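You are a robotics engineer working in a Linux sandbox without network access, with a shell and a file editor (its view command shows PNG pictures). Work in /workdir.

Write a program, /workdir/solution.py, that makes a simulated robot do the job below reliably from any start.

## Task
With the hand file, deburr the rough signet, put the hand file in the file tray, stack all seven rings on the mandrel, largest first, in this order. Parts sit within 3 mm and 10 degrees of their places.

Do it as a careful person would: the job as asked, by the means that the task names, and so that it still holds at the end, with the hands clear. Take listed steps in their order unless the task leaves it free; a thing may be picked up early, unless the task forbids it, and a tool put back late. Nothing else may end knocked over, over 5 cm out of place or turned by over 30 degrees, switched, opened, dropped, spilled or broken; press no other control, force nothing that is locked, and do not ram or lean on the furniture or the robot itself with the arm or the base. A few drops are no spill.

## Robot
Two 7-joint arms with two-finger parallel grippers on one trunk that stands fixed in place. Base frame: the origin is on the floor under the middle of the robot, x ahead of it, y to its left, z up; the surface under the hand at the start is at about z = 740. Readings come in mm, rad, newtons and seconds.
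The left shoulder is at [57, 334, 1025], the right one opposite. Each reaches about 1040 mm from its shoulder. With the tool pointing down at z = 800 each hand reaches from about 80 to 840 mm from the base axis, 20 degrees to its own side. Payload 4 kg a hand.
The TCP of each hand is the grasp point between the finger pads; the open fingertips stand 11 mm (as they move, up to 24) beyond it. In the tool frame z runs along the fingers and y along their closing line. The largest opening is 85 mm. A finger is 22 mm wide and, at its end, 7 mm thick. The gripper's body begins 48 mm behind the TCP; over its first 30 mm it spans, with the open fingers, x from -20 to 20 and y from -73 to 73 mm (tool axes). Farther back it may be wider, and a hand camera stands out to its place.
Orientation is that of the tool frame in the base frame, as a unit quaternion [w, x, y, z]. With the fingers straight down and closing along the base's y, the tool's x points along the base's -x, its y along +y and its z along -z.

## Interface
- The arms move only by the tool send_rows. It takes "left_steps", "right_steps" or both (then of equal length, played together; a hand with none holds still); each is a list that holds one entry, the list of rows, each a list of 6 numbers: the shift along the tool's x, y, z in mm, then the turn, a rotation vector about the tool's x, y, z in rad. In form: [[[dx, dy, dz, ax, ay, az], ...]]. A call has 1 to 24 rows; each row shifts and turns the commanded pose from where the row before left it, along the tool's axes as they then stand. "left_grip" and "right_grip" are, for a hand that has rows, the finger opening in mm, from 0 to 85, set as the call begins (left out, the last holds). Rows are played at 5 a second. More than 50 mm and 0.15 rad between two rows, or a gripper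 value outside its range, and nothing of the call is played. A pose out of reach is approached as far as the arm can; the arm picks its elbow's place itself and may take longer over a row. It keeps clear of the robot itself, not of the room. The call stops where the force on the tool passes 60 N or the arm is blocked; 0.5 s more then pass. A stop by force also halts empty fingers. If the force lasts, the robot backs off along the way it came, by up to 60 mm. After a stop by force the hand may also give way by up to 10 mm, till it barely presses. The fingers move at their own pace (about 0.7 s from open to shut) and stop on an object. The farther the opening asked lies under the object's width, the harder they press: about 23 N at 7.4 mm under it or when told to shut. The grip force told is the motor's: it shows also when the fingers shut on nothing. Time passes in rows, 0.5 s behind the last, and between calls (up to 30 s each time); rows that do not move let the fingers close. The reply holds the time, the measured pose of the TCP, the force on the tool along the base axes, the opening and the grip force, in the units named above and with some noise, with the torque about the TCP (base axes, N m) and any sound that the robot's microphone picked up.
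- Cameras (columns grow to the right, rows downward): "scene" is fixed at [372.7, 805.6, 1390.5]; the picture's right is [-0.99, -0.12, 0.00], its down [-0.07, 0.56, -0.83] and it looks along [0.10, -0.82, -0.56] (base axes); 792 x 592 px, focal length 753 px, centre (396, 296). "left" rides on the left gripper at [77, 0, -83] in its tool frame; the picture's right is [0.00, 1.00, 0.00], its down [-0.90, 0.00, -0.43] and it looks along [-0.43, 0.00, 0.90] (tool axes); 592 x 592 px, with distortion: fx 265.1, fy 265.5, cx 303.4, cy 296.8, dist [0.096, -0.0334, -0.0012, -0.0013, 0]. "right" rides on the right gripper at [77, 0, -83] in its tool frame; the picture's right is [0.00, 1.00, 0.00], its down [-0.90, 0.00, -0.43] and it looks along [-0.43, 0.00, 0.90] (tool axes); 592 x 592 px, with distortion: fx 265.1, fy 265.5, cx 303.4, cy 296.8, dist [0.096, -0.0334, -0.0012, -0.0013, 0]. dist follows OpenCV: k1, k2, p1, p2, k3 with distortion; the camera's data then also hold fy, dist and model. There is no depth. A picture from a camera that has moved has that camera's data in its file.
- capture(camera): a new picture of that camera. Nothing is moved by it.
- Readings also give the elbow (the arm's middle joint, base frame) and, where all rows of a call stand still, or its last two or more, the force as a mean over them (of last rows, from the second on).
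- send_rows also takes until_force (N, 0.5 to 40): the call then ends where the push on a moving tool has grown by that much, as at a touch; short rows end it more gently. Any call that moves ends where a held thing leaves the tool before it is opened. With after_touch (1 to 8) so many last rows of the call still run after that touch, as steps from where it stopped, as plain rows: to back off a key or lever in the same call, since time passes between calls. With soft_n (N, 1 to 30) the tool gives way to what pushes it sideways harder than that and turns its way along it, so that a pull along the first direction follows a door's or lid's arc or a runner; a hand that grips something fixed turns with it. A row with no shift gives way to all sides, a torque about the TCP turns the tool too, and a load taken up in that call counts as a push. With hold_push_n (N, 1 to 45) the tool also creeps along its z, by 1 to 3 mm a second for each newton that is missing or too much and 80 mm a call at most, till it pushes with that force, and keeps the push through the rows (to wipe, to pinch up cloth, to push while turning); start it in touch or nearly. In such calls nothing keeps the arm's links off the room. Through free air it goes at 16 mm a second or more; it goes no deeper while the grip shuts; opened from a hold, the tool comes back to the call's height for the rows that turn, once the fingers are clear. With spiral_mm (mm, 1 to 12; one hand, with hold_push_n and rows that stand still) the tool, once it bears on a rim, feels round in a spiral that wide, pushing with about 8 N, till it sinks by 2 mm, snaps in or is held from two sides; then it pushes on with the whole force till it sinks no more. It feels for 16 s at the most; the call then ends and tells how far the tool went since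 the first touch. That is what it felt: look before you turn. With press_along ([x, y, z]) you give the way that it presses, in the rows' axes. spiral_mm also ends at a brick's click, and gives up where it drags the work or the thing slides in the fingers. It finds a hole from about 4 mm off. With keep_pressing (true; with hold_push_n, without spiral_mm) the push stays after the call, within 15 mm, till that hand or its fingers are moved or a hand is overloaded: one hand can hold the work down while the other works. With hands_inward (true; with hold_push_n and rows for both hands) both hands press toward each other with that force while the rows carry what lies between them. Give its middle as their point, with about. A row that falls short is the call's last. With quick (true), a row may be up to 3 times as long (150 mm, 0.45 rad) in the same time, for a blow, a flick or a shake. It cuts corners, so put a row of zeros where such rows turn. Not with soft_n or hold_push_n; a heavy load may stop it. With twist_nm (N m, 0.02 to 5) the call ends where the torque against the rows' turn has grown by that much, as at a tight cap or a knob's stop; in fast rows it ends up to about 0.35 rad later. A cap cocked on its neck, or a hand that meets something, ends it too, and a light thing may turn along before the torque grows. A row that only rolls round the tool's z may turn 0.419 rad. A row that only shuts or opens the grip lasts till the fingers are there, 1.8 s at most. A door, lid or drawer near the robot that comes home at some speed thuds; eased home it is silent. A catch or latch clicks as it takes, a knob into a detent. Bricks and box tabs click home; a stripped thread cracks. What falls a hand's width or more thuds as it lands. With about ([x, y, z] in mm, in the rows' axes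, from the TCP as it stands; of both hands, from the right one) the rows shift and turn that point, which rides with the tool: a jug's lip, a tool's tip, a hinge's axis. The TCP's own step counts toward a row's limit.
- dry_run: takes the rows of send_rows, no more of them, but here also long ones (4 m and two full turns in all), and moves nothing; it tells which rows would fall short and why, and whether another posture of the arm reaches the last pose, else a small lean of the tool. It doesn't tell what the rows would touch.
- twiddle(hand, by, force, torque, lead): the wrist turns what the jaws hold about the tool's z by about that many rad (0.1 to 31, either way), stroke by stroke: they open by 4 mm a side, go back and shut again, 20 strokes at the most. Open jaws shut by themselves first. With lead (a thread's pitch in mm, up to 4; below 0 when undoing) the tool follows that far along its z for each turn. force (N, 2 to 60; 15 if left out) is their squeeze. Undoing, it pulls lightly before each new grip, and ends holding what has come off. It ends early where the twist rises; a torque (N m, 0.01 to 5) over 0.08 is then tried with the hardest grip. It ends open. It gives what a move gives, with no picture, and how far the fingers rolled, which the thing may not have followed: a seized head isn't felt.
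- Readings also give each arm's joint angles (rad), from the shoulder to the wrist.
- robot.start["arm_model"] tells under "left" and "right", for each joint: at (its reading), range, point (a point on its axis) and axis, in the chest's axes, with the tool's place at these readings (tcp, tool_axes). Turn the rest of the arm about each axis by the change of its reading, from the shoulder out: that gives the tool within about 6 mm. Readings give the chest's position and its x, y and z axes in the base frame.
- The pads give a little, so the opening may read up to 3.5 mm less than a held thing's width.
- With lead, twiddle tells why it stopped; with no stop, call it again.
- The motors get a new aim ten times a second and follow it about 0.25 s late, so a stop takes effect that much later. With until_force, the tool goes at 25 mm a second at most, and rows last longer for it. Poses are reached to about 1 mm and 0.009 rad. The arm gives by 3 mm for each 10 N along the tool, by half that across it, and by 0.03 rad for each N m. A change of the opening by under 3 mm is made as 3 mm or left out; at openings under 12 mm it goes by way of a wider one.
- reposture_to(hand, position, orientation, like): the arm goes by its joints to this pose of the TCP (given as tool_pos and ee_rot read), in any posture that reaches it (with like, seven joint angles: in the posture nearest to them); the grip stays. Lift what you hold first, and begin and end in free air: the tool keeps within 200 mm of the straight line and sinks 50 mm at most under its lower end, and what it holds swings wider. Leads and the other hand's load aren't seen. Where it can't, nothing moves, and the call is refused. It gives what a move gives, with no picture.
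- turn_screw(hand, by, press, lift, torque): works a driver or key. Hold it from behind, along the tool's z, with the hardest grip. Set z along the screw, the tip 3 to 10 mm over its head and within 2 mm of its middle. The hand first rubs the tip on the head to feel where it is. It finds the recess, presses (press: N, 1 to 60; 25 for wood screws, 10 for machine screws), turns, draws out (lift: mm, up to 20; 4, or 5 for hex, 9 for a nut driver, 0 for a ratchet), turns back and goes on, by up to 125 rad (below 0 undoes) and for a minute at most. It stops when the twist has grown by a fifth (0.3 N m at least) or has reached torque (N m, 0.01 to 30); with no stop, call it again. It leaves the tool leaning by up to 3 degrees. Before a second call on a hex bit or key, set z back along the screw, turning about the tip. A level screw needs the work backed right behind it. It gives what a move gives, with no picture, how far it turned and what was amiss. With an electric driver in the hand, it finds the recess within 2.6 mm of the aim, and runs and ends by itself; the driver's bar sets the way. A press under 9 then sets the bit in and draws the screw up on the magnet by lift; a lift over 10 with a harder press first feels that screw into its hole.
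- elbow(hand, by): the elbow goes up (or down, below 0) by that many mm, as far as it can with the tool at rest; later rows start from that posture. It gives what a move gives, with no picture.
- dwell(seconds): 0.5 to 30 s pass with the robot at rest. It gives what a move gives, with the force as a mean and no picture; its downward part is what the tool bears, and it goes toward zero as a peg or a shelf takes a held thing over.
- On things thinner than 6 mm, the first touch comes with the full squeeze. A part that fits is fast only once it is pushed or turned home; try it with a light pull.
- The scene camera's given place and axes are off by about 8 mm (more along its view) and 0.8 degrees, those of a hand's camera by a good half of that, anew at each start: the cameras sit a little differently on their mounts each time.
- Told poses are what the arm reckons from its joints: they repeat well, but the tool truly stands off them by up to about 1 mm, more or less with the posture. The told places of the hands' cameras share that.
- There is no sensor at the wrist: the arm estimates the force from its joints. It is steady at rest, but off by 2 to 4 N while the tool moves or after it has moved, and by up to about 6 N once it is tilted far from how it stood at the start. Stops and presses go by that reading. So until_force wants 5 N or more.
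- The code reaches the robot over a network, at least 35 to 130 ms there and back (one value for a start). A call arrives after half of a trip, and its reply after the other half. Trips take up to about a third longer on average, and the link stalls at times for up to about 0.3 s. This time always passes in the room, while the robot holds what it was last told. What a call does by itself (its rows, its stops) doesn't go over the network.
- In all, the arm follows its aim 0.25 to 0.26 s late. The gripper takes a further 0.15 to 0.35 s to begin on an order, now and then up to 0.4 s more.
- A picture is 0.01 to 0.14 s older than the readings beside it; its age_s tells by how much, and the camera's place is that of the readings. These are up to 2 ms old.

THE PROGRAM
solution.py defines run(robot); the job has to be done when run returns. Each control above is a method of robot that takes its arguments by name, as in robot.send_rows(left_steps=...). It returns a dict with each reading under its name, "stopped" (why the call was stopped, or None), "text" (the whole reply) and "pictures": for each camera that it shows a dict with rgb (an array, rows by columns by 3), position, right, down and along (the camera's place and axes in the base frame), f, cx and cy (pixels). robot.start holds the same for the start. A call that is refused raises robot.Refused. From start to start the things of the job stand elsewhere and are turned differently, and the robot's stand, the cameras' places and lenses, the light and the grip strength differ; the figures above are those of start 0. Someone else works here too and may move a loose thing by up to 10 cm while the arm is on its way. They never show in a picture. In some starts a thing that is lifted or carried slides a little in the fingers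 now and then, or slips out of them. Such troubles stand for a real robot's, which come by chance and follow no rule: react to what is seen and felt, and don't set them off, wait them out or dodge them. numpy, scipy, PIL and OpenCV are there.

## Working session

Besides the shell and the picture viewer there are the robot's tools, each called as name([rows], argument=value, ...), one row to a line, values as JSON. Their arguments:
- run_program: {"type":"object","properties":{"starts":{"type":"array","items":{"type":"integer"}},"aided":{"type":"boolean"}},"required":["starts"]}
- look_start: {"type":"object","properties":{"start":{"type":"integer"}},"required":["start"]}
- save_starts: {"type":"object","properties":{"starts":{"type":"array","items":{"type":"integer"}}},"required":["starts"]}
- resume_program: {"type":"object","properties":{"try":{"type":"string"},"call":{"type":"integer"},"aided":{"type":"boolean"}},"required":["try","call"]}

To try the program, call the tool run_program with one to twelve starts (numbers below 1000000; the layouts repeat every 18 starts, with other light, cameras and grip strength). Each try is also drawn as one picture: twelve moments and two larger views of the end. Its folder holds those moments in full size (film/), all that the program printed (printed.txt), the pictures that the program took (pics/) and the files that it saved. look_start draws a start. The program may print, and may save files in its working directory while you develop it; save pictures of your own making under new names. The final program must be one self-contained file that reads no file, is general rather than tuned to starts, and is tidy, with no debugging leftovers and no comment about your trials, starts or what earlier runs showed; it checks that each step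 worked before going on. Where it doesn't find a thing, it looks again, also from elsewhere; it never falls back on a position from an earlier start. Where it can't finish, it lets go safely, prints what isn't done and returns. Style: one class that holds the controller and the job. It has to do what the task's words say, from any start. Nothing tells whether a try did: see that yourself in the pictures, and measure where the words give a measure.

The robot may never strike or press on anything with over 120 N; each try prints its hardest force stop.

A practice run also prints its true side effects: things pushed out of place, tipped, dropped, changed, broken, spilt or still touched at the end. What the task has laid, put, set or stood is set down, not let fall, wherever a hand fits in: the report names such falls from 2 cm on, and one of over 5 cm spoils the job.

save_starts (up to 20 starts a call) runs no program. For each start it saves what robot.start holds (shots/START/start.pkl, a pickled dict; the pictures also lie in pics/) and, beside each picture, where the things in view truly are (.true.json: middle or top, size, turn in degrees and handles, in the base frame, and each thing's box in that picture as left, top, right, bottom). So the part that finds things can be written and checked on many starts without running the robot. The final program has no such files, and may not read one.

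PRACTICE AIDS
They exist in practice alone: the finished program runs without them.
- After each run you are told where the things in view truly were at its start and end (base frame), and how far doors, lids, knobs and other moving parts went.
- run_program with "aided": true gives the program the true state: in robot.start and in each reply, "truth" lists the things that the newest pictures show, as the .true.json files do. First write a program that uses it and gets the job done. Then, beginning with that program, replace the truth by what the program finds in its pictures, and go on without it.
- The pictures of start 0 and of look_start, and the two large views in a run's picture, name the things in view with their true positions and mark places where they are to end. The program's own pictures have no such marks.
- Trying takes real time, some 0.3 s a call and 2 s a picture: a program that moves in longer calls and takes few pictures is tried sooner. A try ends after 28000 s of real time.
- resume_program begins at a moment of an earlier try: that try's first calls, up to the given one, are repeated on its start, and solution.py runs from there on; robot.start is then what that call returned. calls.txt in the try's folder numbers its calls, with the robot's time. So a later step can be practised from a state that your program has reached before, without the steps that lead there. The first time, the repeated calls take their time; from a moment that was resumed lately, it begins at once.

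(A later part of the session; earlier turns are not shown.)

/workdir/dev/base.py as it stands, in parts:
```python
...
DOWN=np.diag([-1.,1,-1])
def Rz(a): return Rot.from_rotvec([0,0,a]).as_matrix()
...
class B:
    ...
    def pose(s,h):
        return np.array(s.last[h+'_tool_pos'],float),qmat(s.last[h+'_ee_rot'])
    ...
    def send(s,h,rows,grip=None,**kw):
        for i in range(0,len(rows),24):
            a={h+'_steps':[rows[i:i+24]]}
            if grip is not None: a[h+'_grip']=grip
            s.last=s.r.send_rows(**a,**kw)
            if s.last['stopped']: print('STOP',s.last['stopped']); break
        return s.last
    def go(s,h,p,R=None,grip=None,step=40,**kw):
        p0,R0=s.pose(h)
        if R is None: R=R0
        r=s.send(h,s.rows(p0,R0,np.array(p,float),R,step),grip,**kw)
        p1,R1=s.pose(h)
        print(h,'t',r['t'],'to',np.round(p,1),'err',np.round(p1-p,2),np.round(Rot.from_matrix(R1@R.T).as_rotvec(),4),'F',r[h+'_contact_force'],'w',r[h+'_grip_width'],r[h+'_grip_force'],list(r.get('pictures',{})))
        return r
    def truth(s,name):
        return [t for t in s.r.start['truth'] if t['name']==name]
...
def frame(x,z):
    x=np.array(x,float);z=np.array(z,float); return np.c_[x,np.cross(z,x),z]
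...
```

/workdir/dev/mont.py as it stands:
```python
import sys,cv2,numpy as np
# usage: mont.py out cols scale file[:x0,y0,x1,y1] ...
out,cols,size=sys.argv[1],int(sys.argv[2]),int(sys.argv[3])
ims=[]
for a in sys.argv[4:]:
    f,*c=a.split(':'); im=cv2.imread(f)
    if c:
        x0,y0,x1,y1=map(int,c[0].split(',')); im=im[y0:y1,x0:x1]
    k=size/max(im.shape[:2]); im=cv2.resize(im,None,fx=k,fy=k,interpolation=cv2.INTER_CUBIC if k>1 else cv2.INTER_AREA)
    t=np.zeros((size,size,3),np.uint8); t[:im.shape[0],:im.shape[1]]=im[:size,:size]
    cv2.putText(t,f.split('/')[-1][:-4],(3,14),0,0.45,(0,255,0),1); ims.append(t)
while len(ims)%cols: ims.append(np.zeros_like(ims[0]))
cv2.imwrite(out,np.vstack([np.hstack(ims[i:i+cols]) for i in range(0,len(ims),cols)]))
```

View /tmp/m.png

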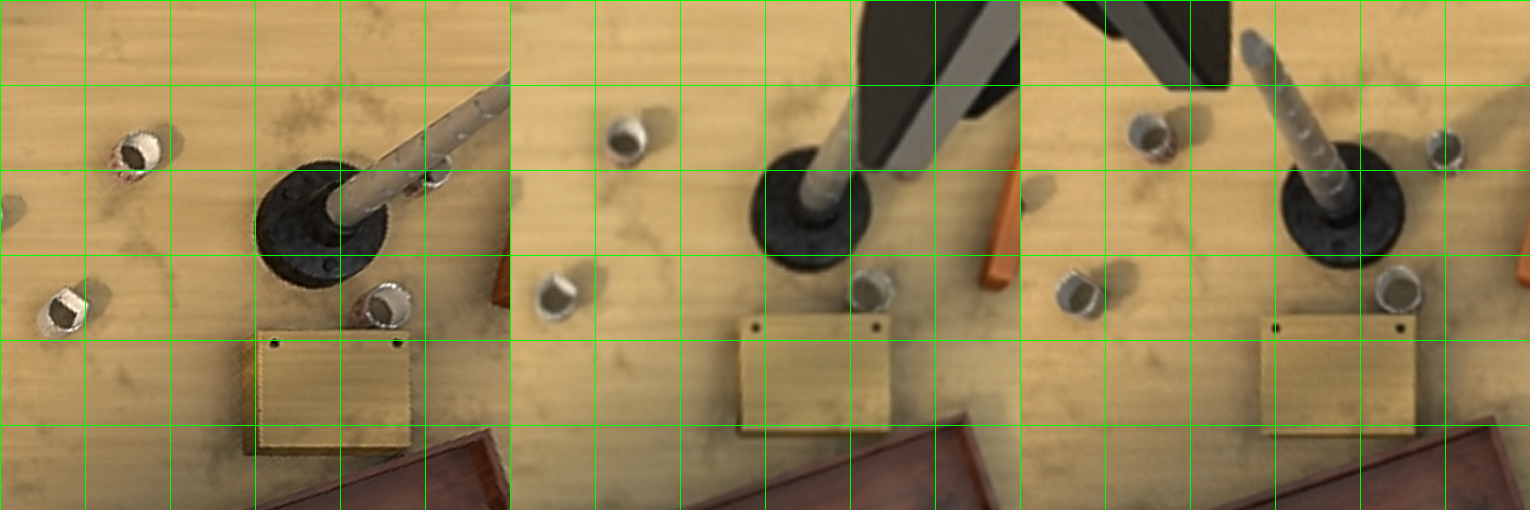

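```bash
cd /workdir; cat > dev/e12.py <<'E'
def run(robot):
    b=B(robot)
    t=b.truth('hand file')[0]; f=np.array(t['centre']); ya=np.radians(t['yaw'])
    d=np.array([np.cos(ya),np.sin(ya),0]); R=Rz(ya+np.pi)@DOWN
    p=f-75*d; p[2]=766.4
    b.go('right',p+[0,0,200],R,grip=38); b.go('right',p+[0,0,20],R); b.go('right',p,R,step=10)
    b.send('right',Z,grip=0); b.go('right',p+[0,0,200],R)
    s=np.sqrt(.5); W=np.array([500,0,950.])
    RR=frame([1,0,0],[0,s,-s]); RL=frame([1,0,0],[0,-s,-s])
    b.go('right',W+[-75,0,0]-RR@[0,0,18],RR)
    b.go('left',[480,200,1000],RL,grip=45)
    b.go('left',W+[-27,0,0]-RL@[0,0,70],RL)
    b.go('left',W+[-27,0,0]-RL@[0,0,15],RL)
    b.send('left',Z,grip=0); b.send('right',Z,grip=45)
    b.go('right',W+[-75,0,0]-RR@[0,0,90],RR)
    RL=frame([1,0,0],[0,0,-1])
    b.go('left',[440,350,1050],RL)
    t=b.truth('rough signet')[0]; sg=np.array(t['centre']); ya=np.radians(t['yaw'])
    n=np.array([np.cos(ya),np.sin(ya),0])
    R=Rz(ya)@DOWN
    p=sg+6.5*n; p[2]=765
    b.go('right',p+[0,0,170],R,grip=38); b.go('right',p+[0,0,20],R); b.go('right',p,R,step=10)
    b.send('right',Z,grip=0); b.go('right',p+[0,0,200],R)
    RR=frame([0,0,1],[0,1,0])
    b.go('right',W-RR@[17.5,0,14],RR)
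    b.go('left',W+[-65,-8,70],RL)
    r=robot.capture(camera='right'); r=robot.capture(camera='left')
    print([t for t in r['truth'] if t['name'] in ('hand file','rough signet')])
    b.go('left',W+[-65,-8,35],RL)
    r=robot.capture(camera='right'); r=robot.capture(camera='left')
    print([t for t in r['truth'] if t['name'] in ('hand file','rough signet')])
E
cat dev/base.py dev/e12.py > solution.py
```

```text
(no output)
```

run_program(starts=[12], aided=true)

```text
start 12: the program ran to its end; ended at 46 s after 27 calls; force stops 0; side effects: batch ring is still touched; hand file is still touched; picture: runs/014_start12/film.png
truly, at the start (base frame, mm): hand file middle [634.0, -178.0, 748.0], turned -16.0 degrees; rough signet middle [531.0, 115.0, 745.0], turned -36.0 degrees; file tray top [384.0, -21.0, 744.0], turned -71.0 degrees; filigree ring middle [533.0, -74.0, 745.0], turned -14.0 degrees; filigree ring middle [625.0, 72.0, 745.0], turned 169.0 degrees; filigree ring middle [615.0, -101.0, 745.0], turned 37.0 degrees; plain band middle [481.0, -201.0, 745.0], turned -11.0 degrees; filigree ring middle [386.0, 140.0, 745.0], turned 150.0 degrees; filigree ring middle [587.0, 161.0, 745.0], turned 59.0 degrees; file tray middle [384.0, -21.0, 747.0], turned -71.0 degrees; casket lid middle [525.0, -425.0, 756.0], turned -2.0 degrees; brooch case middle [470.0, 265.0, 754.0], turned -84.0 degrees
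truly, at the end (base frame, mm): hand file middle [461.0, -8.0, 970.0], turned 0.0 degrees; rough signet middle [501.0, 4.0, 939.0], turned -72.0 degrees; file tray top [384.0, -21.0, 744.0], turned -71.0 degrees; filigree ring middle [533.0, -74.0, 745.0], turned -14.0 degrees; filigree ring middle [625.0, 72.0, 745.0], turned 169.0 degrees; filigree ring middle [615.0, -101.0, 745.0], turned 37.0 degrees; plain band middle [481.0, -201.0, 745.0], turned -11.0 degrees; filigree ring middle [386.0, 140.0, 745.0], turned 150.0 degrees; filigree ring middle [587.0, 161.0, 745.0], turned 59.0 degrees; file tray middle [384.0, -21.0, 747.0], turned -71.0 degrees; brooch case middle [470.0, 265.0, 754.0], turned -84.0 degrees; tin middle [570.0, 265.0, 752.0], turned -90.0 degrees; leaflet middle [862.0, 6.0, 873.0], turned -91.0 degrees; teal box lid flap middle [510.0, 339.0, 741.0], turned to 0.0 degrees (shut 90.0, open 0.0)
truly, parts that move: teal box lid flap turns from 90 (shut) to 0 (open) degrees: 0 at the start, 0 to 0 on the way, 0 at the end; teal box lid turns from 90 (shut) to 0 (open) degrees: 0 at the start, 0 to 0 on the way, 0 at the end; teal box right lid wing turns from 90 (shut) to 0 (open) degrees: 0 at the start, 0 to 0 on the way, 0 at the end; teal box left lid wing turns from 90 (shut) to 0 (open) degrees: 0 at the start, 0 to 0 on the way, 0 at the end; teal box right back ear turns from 90 (shut) to 0 (open) degrees: 0 at the start, 0 to 0 on the way, 0 at the end
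[{'name': 'hand file', 'centre': [463.0, -8.0, 1005.0], 'size': [203.0, 17.0, 17.0], 'yaw': 0.0, 'tilt': 90, 'foot_top_z': [996.0, 1014.0]}, {'name': 'rough signet', 'centre': [501.0, 4.0, 939.0], 'size': [24.0, 23.0, 11.0], 'yaw': -71.0, 'tilt': 89, 'foot_top_z': [927.0, 952.0]}]
[{'name': 'hand file', 'centre': [461.0, -8.0, 970.0], 'size': [203.0, 17.0, 17.0], 'yaw': 0.0, 'tilt': 90, 'foot_top_z': [960.0, 979.0]}, {'name': 'rough signet', 'centre': [501.0, 4.0, 939.0], 'size': [24.0, 23.0, 11.0], 'yaw': -72.0, 'tilt': 89, 'foot_top_z': [927.0, 952.0]}]
```

```bash
cd /workdir; ls runs/014_start12/pics; cat runs/014_start12/calls.txt | cut -c1-150; P=runs/014_start12/pics; python dev/mont.py /tmp/m.png 2 592 $P/02[3-7]*.png
```

```text
000_left.json
000_left.png
000_right.json
000_right.png
000_scene.json
000_scene.png
030_right.json
030_right.png
031_left.json
031_left.png
033_right.json
033_right.png
034_left.json
034_left.png
1 5.4 s send_rows
2 6.5 s send_rows
3 8.0 s send_rows
4 9.2 s send_rows
5 10.3 s send_rows
6 12.2 s send_rows
7 14.2 s send_rows
8 19.5 s send_rows
9 20.2 s send_rows
10 21.7 s send_rows
11 22.6 s send_rows
12 24.0 s send_rows
13 25.3 s send_rows
14 26.2 s send_rows
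15 28.8 s send_rows
16 33.6 s send_rows
17 34.9 s send_rows
18 36.1 s send_rows
19 37.4 s send_rows
20 39.3 s send_rows
21 43.0 s send_rows
22 45.4 s send_rows
23 45.4 s capture
24 45.5 s capture
25 46.2 s send_rows
26 46.3 s capture
27 46.3 s capture[ WARN:0@0.008] global loadsave.cpp:275 findDecoder imread_('runs/014_start12/pics/02[3-7]*.png'): can't open/read file: check file path/integrity
Traceback (most recent call last):
  File "/workdir/dev/mont.py", line 9, in <module>
    k=size/max(im.shape[:2]); im=cv2.resize(im,None,fx=k,fy=k,interpolation=cv2.INTER_CUBIC if k>1 else cv2.INTER_AREA)
               ^^^^^^^^
AttributeError: 'NoneType' object has no attribute 'shape'
```

View /tmp/m.png

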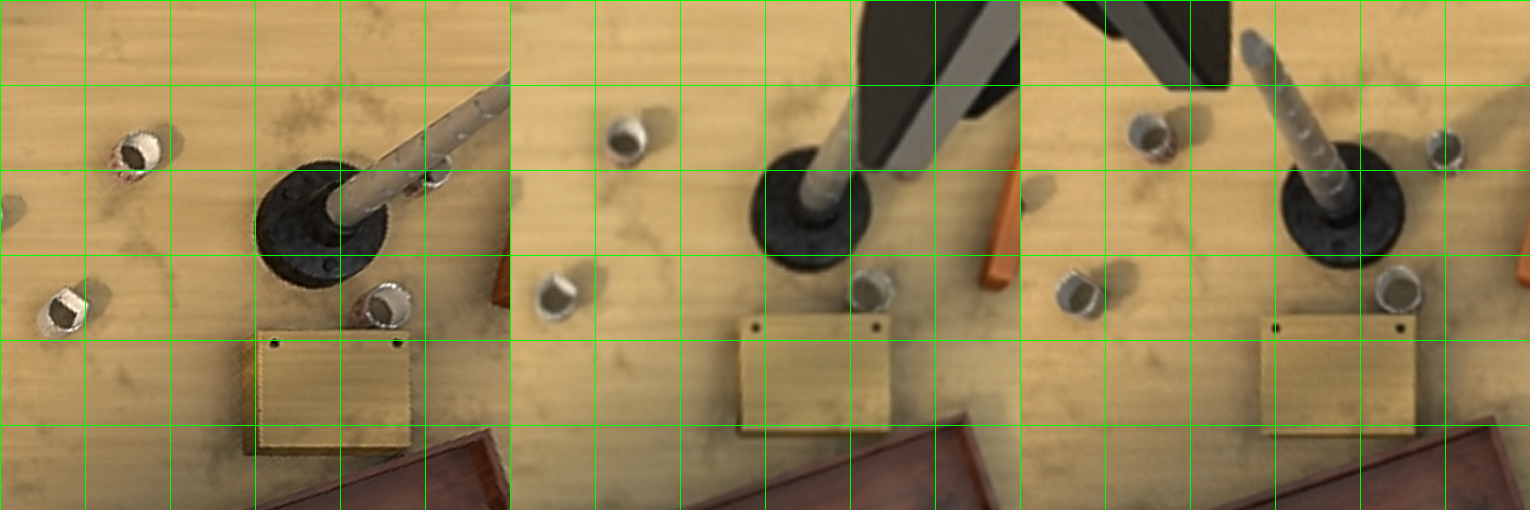

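```bash
cd /workdir; P=runs/014_start12/pics; python dev/mont.py /tmp/m.png 2 592 $P/03*.png
```

```text
(no output)
```

View /tmp/m.png

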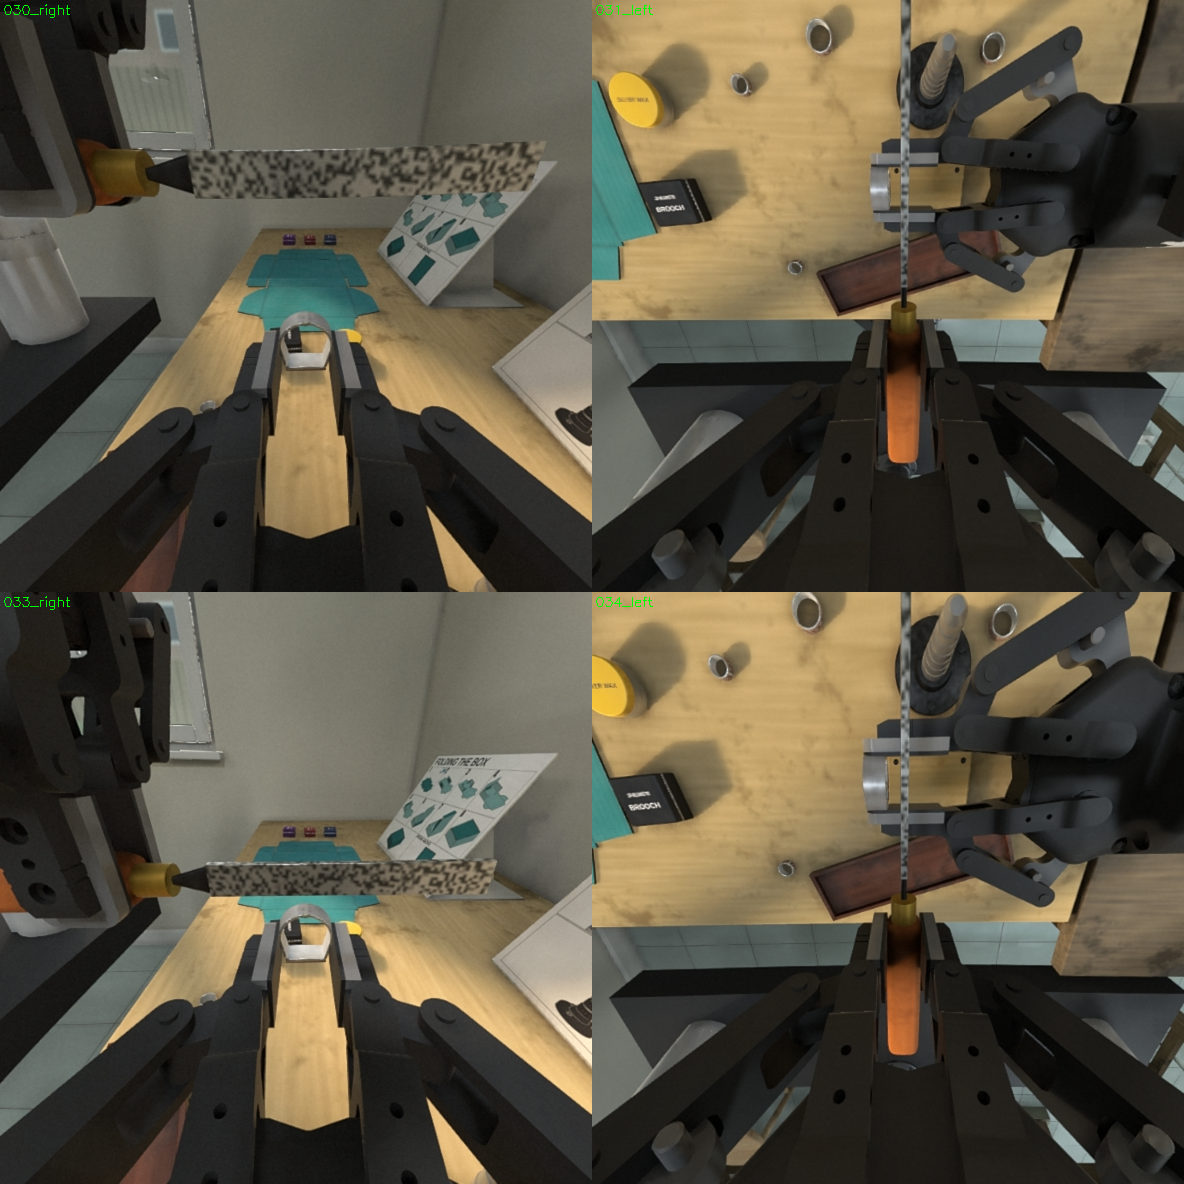

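```bash
cd /workdir; cat > dev/e13.py <<'E'
def run(robot):
    b=B(robot); b.send('left',Z)
    RL=frame([1,0,0],[0,0,-1]); W=np.array([500,0,950.])
    st={}
    def F(): return np.array(b.last['right_contact_force'])-st['F0']
    def show(tag):
        r=b.last
        print(tag,'t',r['t'],r['left_tool_pos'],'R',np.round(F(),1),r['left_grip_width'],r['right_grip_width'],r['stopped'] or '')
    def look():
        p,_=b.pose('left')
        b.go('left',[p[0],-8,p[2]],RL); b.go('left',W+[-70,-8,50],RL); b.send('left',Z)
        st['F0']=np.array(b.last['right_contact_force'])
        r=robot.capture(camera='right')
        print([(t['centre'],t['tilt']) for t in r['truth'] if t['name'] in ('hand file','rough signet')])
        b.go('left',W+[-70,-8,17.5],RL); robot.capture(camera='left')
    def press(target):
        for i in range(14):
            f=F()[1]
            if f>target-0.4: break
            b.send('left',[[0,-max(0.5,min(1.5,(target-f)*0.4)),0,0,0,0]]+Z*3)
        show('press')
    look()
    for tg in (1.2,2.5,4,7):
        b.go('left',W+[-70,-4,17.5],RL)
        press(tg)
        for k in range(3):
            b.send('left',([[10,0,0,0,0,0]]*2+[[-10,0,0,0,0,0]]*4+[[10,0,0,0,0,0]]*2)*3)
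            show('stroke'); press(tg)
        robot.capture(camera='left')
        look()
E
cat dev/base.py dev/e13.py > solution.py
```

```text
(no output)
```

resume_program(try="runs/014_start12", call=27, aided=true)

```text
start 12: the program ran to its end; ended at 334 s after 202 calls; force stops 0; side effects: batch ring is still touched; hand file is still touched; picture: runs/015_start12/film.png
truly, at the start (base frame, mm): hand file middle [634.0, -178.0, 748.0], turned -16.0 degrees; rough signet middle [531.0, 115.0, 745.0], turned -36.0 degrees; file tray top [384.0, -21.0, 744.0], turned -71.0 degrees; filigree ring middle [533.0, -74.0, 745.0], turned -14.0 degrees; filigree ring middle [625.0, 72.0, 745.0], turned 169.0 degrees; filigree ring middle [615.0, -101.0, 745.0], turned 37.0 degrees; plain band middle [481.0, -201.0, 745.0], turned -11.0 degrees; filigree ring middle [386.0, 140.0, 745.0], turned 150.0 degrees; filigree ring middle [587.0, 161.0, 745.0], turned 59.0 degrees; file tray middle [384.0, -21.0, 747.0], turned -71.0 degrees; casket lid middle [525.0, -425.0, 756.0], turned -2.0 degrees; brooch case middle [470.0, 265.0, 754.0], turned -84.0 degrees
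truly, at the end (base frame, mm): hand file middle [457.0, -8.0, 956.0], turned 0.0 degrees; rough signet middle [501.0, 5.0, 939.0], turned -93.0 degrees; file tray top [384.0, -21.0, 744.0], turned -71.0 degrees; filigree ring middle [533.0, -74.0, 745.0], turned -14.0 degrees; filigree ring middle [625.0, 72.0, 745.0], turned 169.0 degrees; filigree ring middle [615.0, -101.0, 745.0], turned 37.0 degrees; plain band middle [481.0, -201.0, 745.0], turned -11.0 degrees; filigree ring middle [386.0, 140.0, 745.0], turned 150.0 degrees; filigree ring middle [587.0, 161.0, 745.0], turned 59.0 degrees; file tray middle [384.0, -21.0, 747.0], turned -71.0 degrees; brooch case middle [470.0, 265.0, 754.0], turned -84.0 degrees; tin middle [570.0, 265.0, 752.0], turned -90.0 degrees; leaflet middle [862.0, 6.0, 873.0], turned -91.0 degrees; teal box lid flap middle [510.0, 339.0, 741.0], turned to 0.0 degrees (shut 90.0, open 0.0)
truly, parts that move: teal box lid flap turns from 90 (shut) to 0 (open) degrees: 0 at the start, 0 to 0 on the way, 0 at the end; teal box lid turns from 90 (shut) to 0 (open) degrees: 0 at the start, 0 to 0 on the way, 0 at the end; teal box right lid wing turns from 90 (shut) to 0 (open) degrees: 0 at the start, 0 to 0 on the way, 0 at the end; teal box left lid wing turns from 90 (shut) to 0 (open) degrees: 0 at the start, 0 to 0 on the way, 0 at the end; teal box right back ear turns from 90 (shut) to 0 (open) degrees: 0 at the start, 0 to 0 on the way, 0 at the end
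[([457.0, -9.0, 985.0], 90), ([501.0, 4.0, 939.0], 89)]
press t 60.3 [429.9, -0.4, 966.8] R [-0.2  1.6 -0.6] 16.8 23.3 
stroke t 65.7 [430.1, -0.6, 966.8] R [ 1.8 -1.   0.1] 16.8 23.3 
press t 69.7 [429.6, 1.5, 966.7] R [1.8 0.8 0.3] 16.8 23.3 
stroke t 75.0 [430.0, 1.4, 967.3] R [ 2.7  0.2 -1. ] 16.8 23.3 
press t 77.7 [429.5, 2.1, 967.2] R [ 2.2  0.8 -1.1] 16.8 23.3 
stroke t 83.0 [430.2, 2.5, 966.9] R [ 3.6  1.8 -0.5] 16.8 23.3 
press t 83.0 [430.2, 2.5, 966.9] R [ 3.6  1.8 -0.5] 16.8 23.3 
[([455.0, -10.0, 985.0], 90), ([501.0, 4.0, 939.0], 89)]
press t 99.1 [430.2, 2.3, 967.3] R [0.  2.9 0.1] 16.8 23.3 
stroke t 104.4 [430.2, 2.6, 968.2] R [-0.9  1.1 -1.5] 16.8 23.3 
press t 109.8 [429.6, 4.0, 968.2] R [-1.8  3.  -0.3] 16.8 23.3 
stroke t 115.1 [429.1, 3.7, 968.0] R [1.1 2.4 1.6] 16.8 23.3 
press t 115.1 [429.1, 3.7, 968.0] R [1.1 2.4 1.6] 16.8 23.3 
stroke t 120.5 [430.6, 5.0, 967.2] R [ 0.6  0.2 -0.2] 16.8 23.3 
press t 139.3 [430.1, 17.1, 967.7] R [ 0.7  0.2 -0.2] 16.8 23.3 
[([456.0, -9.0, 988.0], 90), ([501.0, 5.0, 939.0], 76)]
press t 161.9 [430.2, 14.6, 967.9] R [0.2 0.7 0.1] 16.8 23.3 
stroke t 167.3 [430.3, 15.1, 966.6] R [ 0.2  1.2 -0.2] 16.8 23.3 
press t 186.1 [430.6, 31.5, 967.6] R [ 0.2  1.1 -0.1] 16.8 23.3 
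stroke t 191.4 [430.2, 31.8, 967.7] R [-0.9  0.   1. ] 16.8 23.3 
press t 210.2 [430.6, 52.4, 967.2] R [-0.9 -0.1  0.9] 16.8 23.3 
stroke t 215.5 [430.7, 53.3, 967.0] R [-0.7  0.1 -0.2] 16.8 23.3 
press t 234.3 [430.9, 73.3, 968.0] R [-0.7  0.1 -0.2] 16.8 23.3 
[([456.0, -9.0, 987.0], 90), ([501.0, 5.0, 939.0], 76)]
press t 257.4 [429.6, 16.9, 967.5] R [-0.8 -0.8 -0.2] 16.8 23.3 
stroke t 262.7 [429.1, 16.9, 967.4] R [-0.5 -0.7 -1.2] 16.8 23.3 
press t 281.5 [429.2, 38.0, 967.7] R [-0.5 -0.7 -1.2] 16.8 23.3 
stroke t 286.9 [429.7, 38.5, 966.8] R [-0.5 -0.5 -1.1] 16.8 23.3 
press t 305.6 [429.2, 59.4, 967.3] R [-0.4 -0.9 -1. ] 16.8 23.3 
stroke t 311.0 [429.2, 59.5, 967.3] R [-0.5 -0.8 -0.9] 16.8 23.3 
press t 330.0 [429.4, 80.4, 967.9] R [-0.5 -1.  -0.7] 16.8 23.3 
[([456.0, -8.0, 988.0], 90), ([501.0, 5.0, 939.0], 76)]
```

```bash
cd /workdir; P=runs/015_start12/pics; ls $P | grep png | tr '\n' ' '; A=""; for f in $P/*_right.png; do case $f in *000_*) ;; *) A="$A $f:270,300,340,370";; esac; done; for f in $P/*_left.png; do case $f in *000_*) ;; *) A="$A $f:250,120,370,240";; esac; done; python dev/mont.py /tmp/m.png 5 300 $A
```

```text
035_left.png 040_right.png 042_left.png 064_left.png 068_right.png 070_left.png 110_left.png 114_right.png 116_left.png 186_left.png 190_right.png 192_left.png 259_left.png 264_right.png 266_left.png 
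```

View /tmp/m.png

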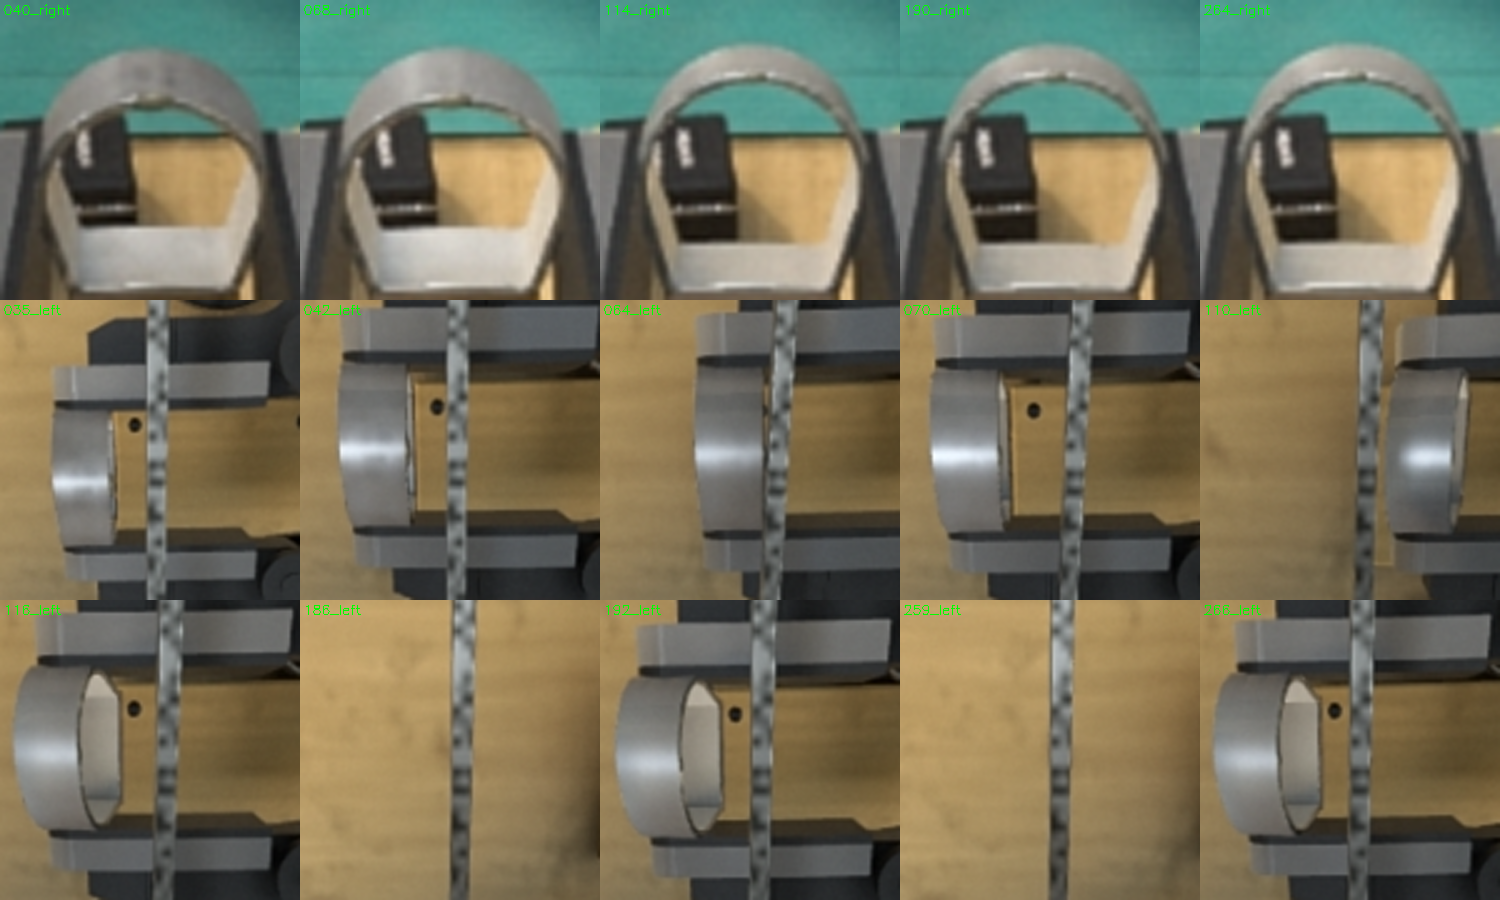

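```bash
cd /workdir; P=runs/015_start12/pics; python dev/mont.py /tmp/m.png 3 500 $P/040_right.png:290,308,322,340 $P/068_right.png:290,308,322,340 $P/114_right.png:290,303,322,335 $P/042_left.png:255,155,305,205 $P/070_left.png:255,155,305,205 $P/116_left.png:255,155,305,205
```

```text
(no output)
```

View /tmp/m.png

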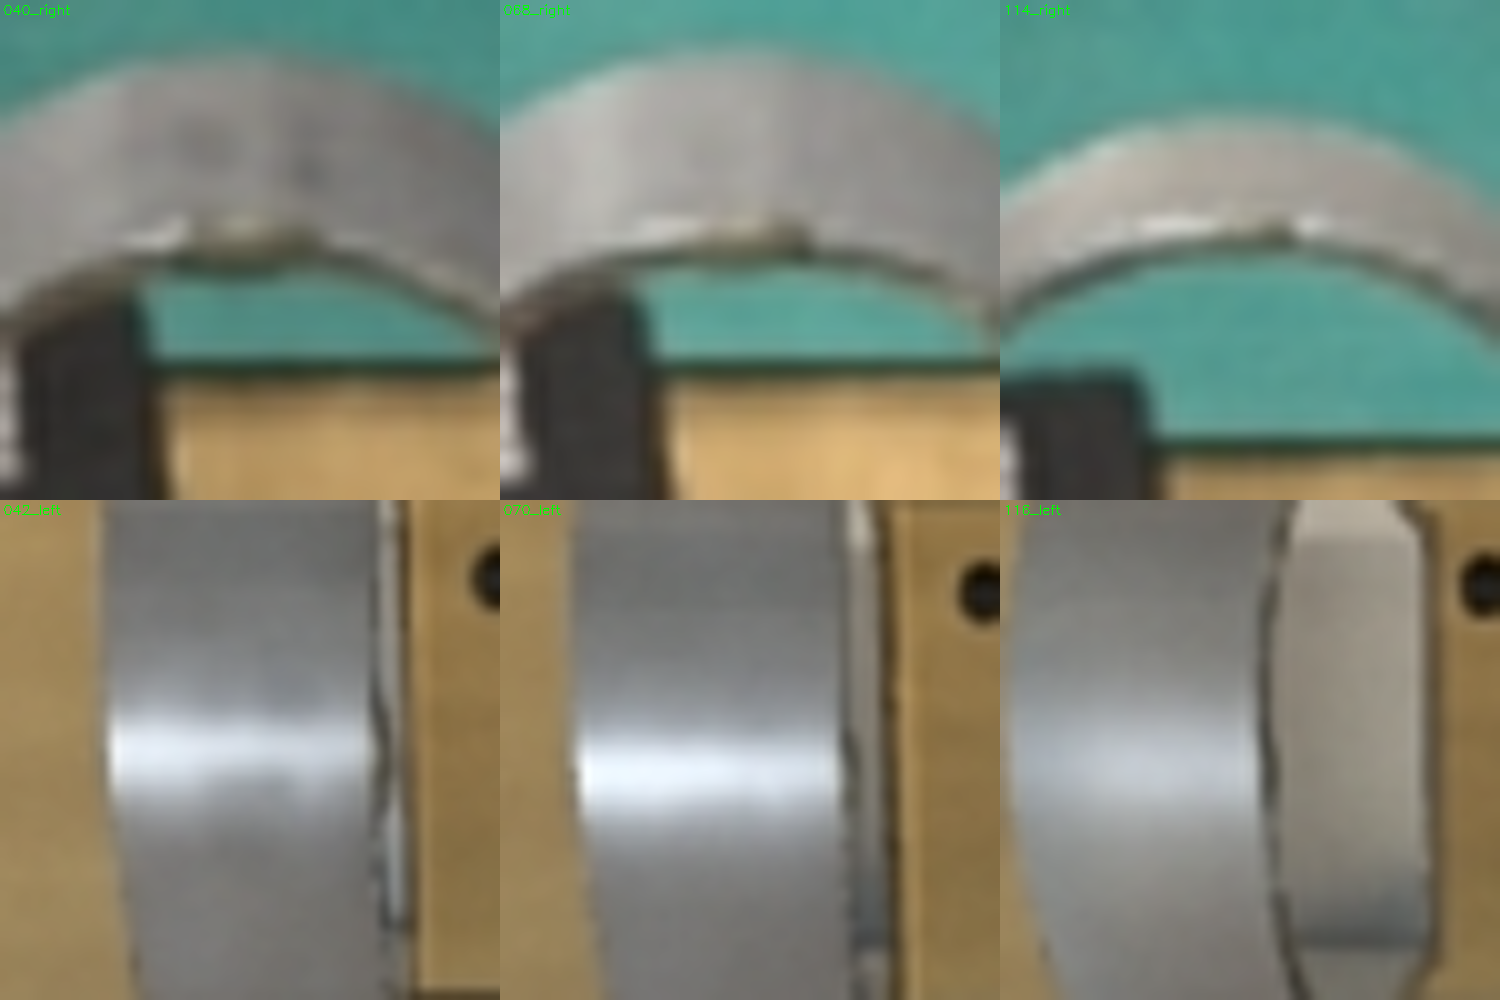

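```bash
cd /workdir; cat > dev/e14.py <<'E'
def lean(d,lam):
    d=np.array(d,float); up=np.array([0,0,1.]); c,s=np.cos(np.radians(lam)),np.sin(np.radians(lam))
    return frame(d*c+up*s,d*s-up*c)
def run(robot):
    b=B(robot); BL=np.array([478,-45,0.])
    t=b.truth('rough signet')[0]; sg=np.array(t['centre']); ya=np.radians(t['yaw'])
    R=Rz(ya)@DOWN
    p=sg.copy(); p[2]=765.5
    b.go('right',[440,-300,1078])
    b.go('left',p+[0,0,170],R,grip=38); b.go('left',p+[0,0,20],R); b.go('left',p,R,step=10)
    b.send('left',Z,grip=0); b.go('left',p+[0,0,170],R)
    R=Rz(np.pi/2)@DOWN
    b.go('left',BL+[0,0,935],R); b.go('left',BL+[0,0,795],R)
    b.send('left',Z*2); print(b.last['left_contact_force'])
    r=b.send('left',[[0,0,2,0,0,0]]*15,until_force=5); print(r['left_tool_pos'],r['left_contact_force'])
    b.send('left',Z*2,grip=38); print(b.last['left_tool_pos'],b.last['left_contact_force'])
    b.go('left',BL+[0,0,830],R); r=robot.capture(camera='left')
    t=[t for t in r['truth'] if t['name']=='rough signet'][0]; print(t)
    c=np.array(t['centre']); c[2]=t['foot_top_z'][0]
    R=lean([0,-1,0],55); p=c+[0,4,1.5]-R@[-11,0,24]
    b.go('left',p+[0,0,40],R); b.go('left',p,R,step=8); robot.capture(camera='left')
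    b.send('left',Z,grip=0); print(b.last['left_tool_pos'],b.last['left_contact_force'],b.last['left_grip_width']); robot.capture(camera='left')
    t=b.truth('hand file')[0]; f=np.array(t['centre']); ya=np.radians(t['yaw'])
    d=np.array([np.cos(ya),np.sin(ya),0]); R=lean(d,25)
    g=f-25*d; g[2]=748.5; p=g-R@[0,0,21.7]
    b.go('right',p+[0,0,200],R,grip=38); b.go('right',p+[0,0,20],R); b.go('right',p,R,step=10); robot.capture(camera='right')
    b.send('right',Z,grip=0); print(b.last['right_tool_pos'],b.last['right_contact_force'],b.last['right_grip_width'])
    b.go('right',p+[0,0,200],R); robot.capture(camera='right')
    R=lean([0,1,0],25)
    g=c+[0,-11.5-140,11+1]; p=g-R@[0,0,21.7]
    b.go('right',p+[0,-40,170],R); b.go('right',p+[0,0,6],R); robot.capture(camera='right')
    b.go('right',p+[0,70,6],R,step=15); r=robot.capture(camera='right'); robot.capture(camera='left'); robot.capture(camera='scene')
    print([t for t in r['truth'] if t['name'] in ('hand file','rough signet')],b.last['right_tool_pos'])
E
cat dev/base.py dev/e14.py > solution.py
```

```text
(no output)
```

run_program(starts=[12], aided=true)

```text
start 12: the program ran to its end; ended at 45 s after 33 calls; force stops 0; side effects: batch ring is still touched; hand file is still touched; picture: runs/016_start12/film.png
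truly, at the start (base frame, mm): hand file middle [634.0, -178.0, 748.0], turned -16.0 degrees; rough signet middle [531.0, 115.0, 745.0], turned -36.0 degrees; file tray top [384.0, -21.0, 744.0], turned -71.0 degrees; filigree ring middle [533.0, -74.0, 745.0], turned -14.0 degrees; filigree ring middle [625.0, 72.0, 745.0], turned 169.0 degrees; filigree ring middle [615.0, -101.0, 745.0], turned 37.0 degrees; plain band middle [481.0, -201.0, 745.0], turned -11.0 degrees; filigree ring middle [386.0, 140.0, 745.0], turned 150.0 degrees; filigree ring middle [587.0, 161.0, 745.0], turned 59.0 degrees; file tray middle [384.0, -21.0, 747.0], turned -71.0 degrees; casket lid middle [525.0, -425.0, 756.0], turned -2.0 degrees; brooch case middle [470.0, 265.0, 754.0], turned -84.0 degrees
truly, at the end (base frame, mm): hand file middle [471.0, 76.0, 757.0], turned 90.0 degrees; rough signet middle [466.0, 133.0, 745.0], turned -29.0 degrees; file tray top [384.0, -21.0, 744.0], turned -71.0 degrees; filigree ring middle [533.0, -74.0, 745.0], turned -14.0 degrees; filigree ring middle [625.0, 72.0, 745.0], turned 169.0 degrees; filigree ring middle [615.0, -101.0, 745.0], turned 37.0 degrees; plain band middle [481.0, -201.0, 745.0], turned -11.0 degrees; filigree ring middle [386.0, 140.0, 745.0], turned 150.0 degrees; filigree ring middle [587.0, 161.0, 745.0], turned 59.0 degrees; file tray middle [384.0, -21.0, 747.0], turned -71.0 degrees; brooch case middle [470.0, 265.0, 754.0], turned -84.0 degrees; teal box lid flap middle [510.0, 339.0, 741.0], turned to 0.0 degrees (shut 90.0, open 0.0); leaflet middle [862.0, 6.0, 873.0], turned -91.0 degrees
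truly, parts that move: teal box lid flap turns from 90 (shut) to 0 (open) degrees: 0 at the start, 0 to 0 on the way, 0 at the end; teal box lid turns from 90 (shut) to 0 (open) degrees: 0 at the start, 0 to 0 on the way, 0 at the end; teal box left lid wing turns from 90 (shut) to 0 (open) degrees: 0 at the start, 0 to 0 on the way, 0 at the end
[0.1, -0.6, 1.0]
STOP stopped in row 11 (left hand): the force on the tool changed by as much as was asked; the commanded pose now lies on the row's line, as far along as the tool got
[478.0, -44.5, 777.9] [-0.4, 0.3, 1.3]
[477.9, -44.5, 777.9] [-0.5, 0.3, 1.0]
{'name': 'rough signet', 'centre': [469.0, 133.0, 745.0], 'size': [24.0, 23.0, 11.0], 'yaw': -31.0, 'tilt': 0, 'foot_top_z': [740.0, 751.0]}
[468.4, 150.5, 763.8] [0.2, -1.2, 3.0] 27.1
[601.0, -168.2, 768.3] [-1.7, -0.5, 0.7] 17.3
right t 43.6 to [469.  -27.7 777.7] err [ 0.1  -0.73  3.63] [-0.0044  0.0017 -0.0011] F [-0.4, -3.6, 9.8] w 17.3 [-0.037, 0.88, -0.674, 1.848, 0.29, 0.375, 0.92]
[{'name': 'hand file', 'centre': [471.0, 76.0, 757.0], 'size': [203.0, 17.0, 17.0], 'yaw': 90.0, 'tilt': 5, 'foot_top_z': [740.0, 773.0]}, {'name': 'rough signet', 'centre': [466.0, 133.0, 745.0], 'size': [24.0, 23.0, 11.0], 'yaw': -29.0, 'tilt': 1, 'foot_top_z': [740.0, 751.0]}] [470.5, 42.4, 776.2]
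```

```bash
cd /workdir; cat runs/016_start12/printed.txt | cut -c1-250; cat runs/016_start12/calls.txt | tr '\n' ';'; ls runs/016_start12 runs/016_start12/film runs/016_start12/pics
```

```text
[0.1, -0.6, 1.0]
STOP stopped in row 11 (left hand): the force on the tool changed by as much as was asked; the commanded pose now lies on the row's line, as far along as the tool got
[478.0, -44.5, 777.9] [-0.4, 0.3, 1.3]
[477.9, -44.5, 777.9] [-0.5, 0.3, 1.0]
{'name': 'rough signet', 'centre': [469.0, 133.0, 745.0], 'size': [24.0, 23.0, 11.0], 'yaw': -31.0, 'tilt': 0, 'foot_top_z': [740.0, 751.0]}
[468.4, 150.5, 763.8] [0.2, -1.2, 3.0] 27.1
[601.0, -168.2, 768.3] [-1.7, -0.5, 0.7] 17.3
right t 43.6 to [469.  -27.7 777.7] err [ 0.1  -0.73  3.63] [-0.0044  0.0017 -0.0011] F [-0.4, -3.6, 9.8] w 17.3 [-0.037, 0.88, -0.674, 1.848, 0.29, 0.375, 0.92]
[{'name': 'hand file', 'centre': [471.0, 76.0, 757.0], 'size': [203.0, 17.0, 17.0], 'yaw': 90.0, 'tilt': 5, 'foot_top_z': [740.0, 773.0]}, {'name': 'rough signet', 'centre': [466.0, 133.0, 745.0], 'size': [24.0, 23.0, 11.0], 'yaw': -29.0, 'tilt': 1, 
1 1.5 s send_rows;2 3.5 s send_rows;3 4.8 s send_rows;4 5.7 s send_rows;5 7.3 s send_rows;6 8.8 s send_rows;7 12.9 s send_rows;8 14.2 s send_rows;9 15.2 s send_rows;10 17.9 s send_rows;11 19.5 s send_rows;12 20.4 s send_rows;13 20.4 s capture;14 22.6 s send_rows;15 24.3 s send_rows;16 24.4 s capture;17 25.5 s send_rows;18 25.6 s capture;19 30.9 s send_rows;20 32.1 s send_rows;21 33.6 s send_rows;22 34.8 s send_rows;23 34.8 s capture;24 36.0 s send_rows;25 38.2 s send_rows;26 38.3 s capture;27 42.0 s send_rows;28 43.6 s send_rows;29 43.6 s capture;30 45.2 s send_rows;31 45.2 s capture;32 45.3 s capture;33 45.3 s capture;runs/016_start12:
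calls.txt
film
film.png
pics
printed.txt
solution.py

runs/016_start12/film:
00_0s.png
01_6s.png
02_13s.png
03_13s.png
04_18s.png
05_24s.png
06_31s.png
07_36s.png
08_42s.png
09_42s.png
10_45s.png
11_45s.png

runs/016_start12/pics:
000_left.json
000_left.png
000_right.json
000_right.png
000_scene.json
000_scene.png
016_left.json
016_left.png
020_left.json
020_left.png
022_left.json
022_left.png
028_right.json
028_right.png
032_right.json
032_right.png
036_right.json
036_right.png
038_right.json
038_right.png
039_left.json
039_left.png
040_scene.json
040_scene.png
```

View /workdir/runs/016_start12/film.png

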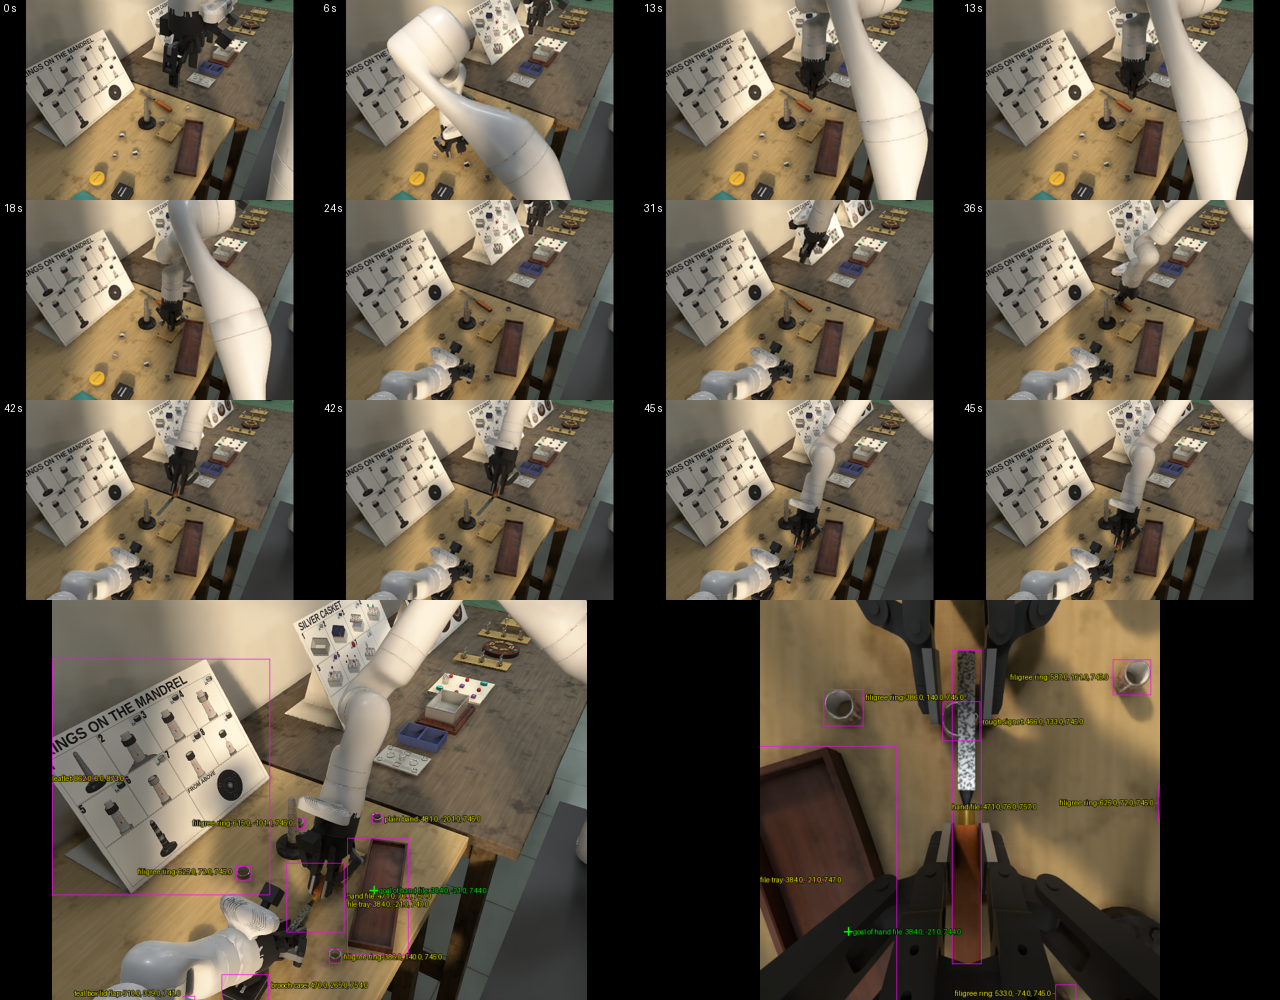

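```bash
cd /workdir; cat > dev/e14.py <<'E'
def lean(d,lam):
    d=np.array(d,float); up=np.array([0,0,1.]); c,s=np.cos(np.radians(lam)),np.sin(np.radians(lam))
    return frame(d*c+up*s,d*s-up*c)
def see(robot,h,name):
    return [t for t in robot.capture(camera=h)['truth'] if t['name']==name][0]
def run(robot):
    b=B(robot); BL=np.array([478,-45,0.])
    t=b.truth('rough signet')[0]
    b.go('right',[440,-300,1078])
    for up in (170,60,20,20):
        sg=np.array(t['centre']); ya=np.radians(t['yaw'])
        R=Rz(ya)@DOWN
        p=sg.copy(); p[2]=765.5
        b.go('left',p+[0,0,up],R,grip=38); t=see(robot,'left','rough signet'); print(up,t['centre'])
    b.go('left',p,R,step=10)
    b.send('left',Z,grip=0); b.go('left',p+[0,0,170],R)
    R=Rz(np.pi/2)@DOWN
    b.go('left',BL+[0,0,935],R); b.go('left',BL+[0,0,790],R)
    b.send('left',Z*2); print(b.last['left_contact_force'])
    r=b.send('left',[[0,0,2,0,0,0]]*15,until_force=5); print(r['left_tool_pos'],r['left_contact_force'])
    b.send('left',Z*2,grip=38); print(b.last['left_tool_pos'],b.last['left_contact_force'])
    b.go('left',BL+[0,0,830],R); t=see(robot,'left','rough signet'); print(t)
    c=np.array(t['centre']); c[2]=t['foot_top_z'][0]
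    R=lean([0,-1,0],55); p=c+[0,4,1.5]-R@[-11,0,24]
    b.go('left',p+[0,0,40],R); b.go('left',p,R,step=8); robot.capture(camera='left')
    b.send('left',Z,grip=0); print(b.last['left_tool_pos'],b.last['left_contact_force'],b.last['left_grip_width']); print(see(robot,'left','rough signet'))
    t=b.truth('hand file')[0]
    for up in (200,60,20,20):
        f=np.array(t['centre']); ya=np.radians(t['yaw'])
        d=np.array([np.cos(ya),np.sin(ya),0]); R=lean(d,25)
        g=f-25*d; g[2]=748.5; p=g-R@[0,0,21.7]
        b.go('right',p+[0,0,up],R,grip=38); t=see(robot,'right','hand file'); print(up,t['centre'])
    b.go('right',p,R,step=10); robot.capture(camera='right')
    b.send('right',Z,grip=0); print(b.last['right_tool_pos'],b.last['right_contact_force'],b.last['right_grip_width'])
    b.go('right',p+[0,0,200],R); robot.capture(camera='right')
    R=lean([0,1,0],25)
    g=c+[0,-11.5-140,11+1]; p=g-R@[0,0,21.7]
    b.go('right',p+[0,-40,170],R); b.go('right',p+[0,0,6],R); robot.capture(camera='right')
    b.go('right',p+[0,80,6],R,step=15); r=robot.capture(camera='right'); robot.capture(camera='left'); robot.capture(camera='scene')
    print([t for t in r['truth'] if t['name'] in ('hand file','rough signet')],b.last['right_tool_pos'])
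E
cat dev/base.py dev/e14.py > solution.py
```

```text
(no output)
```

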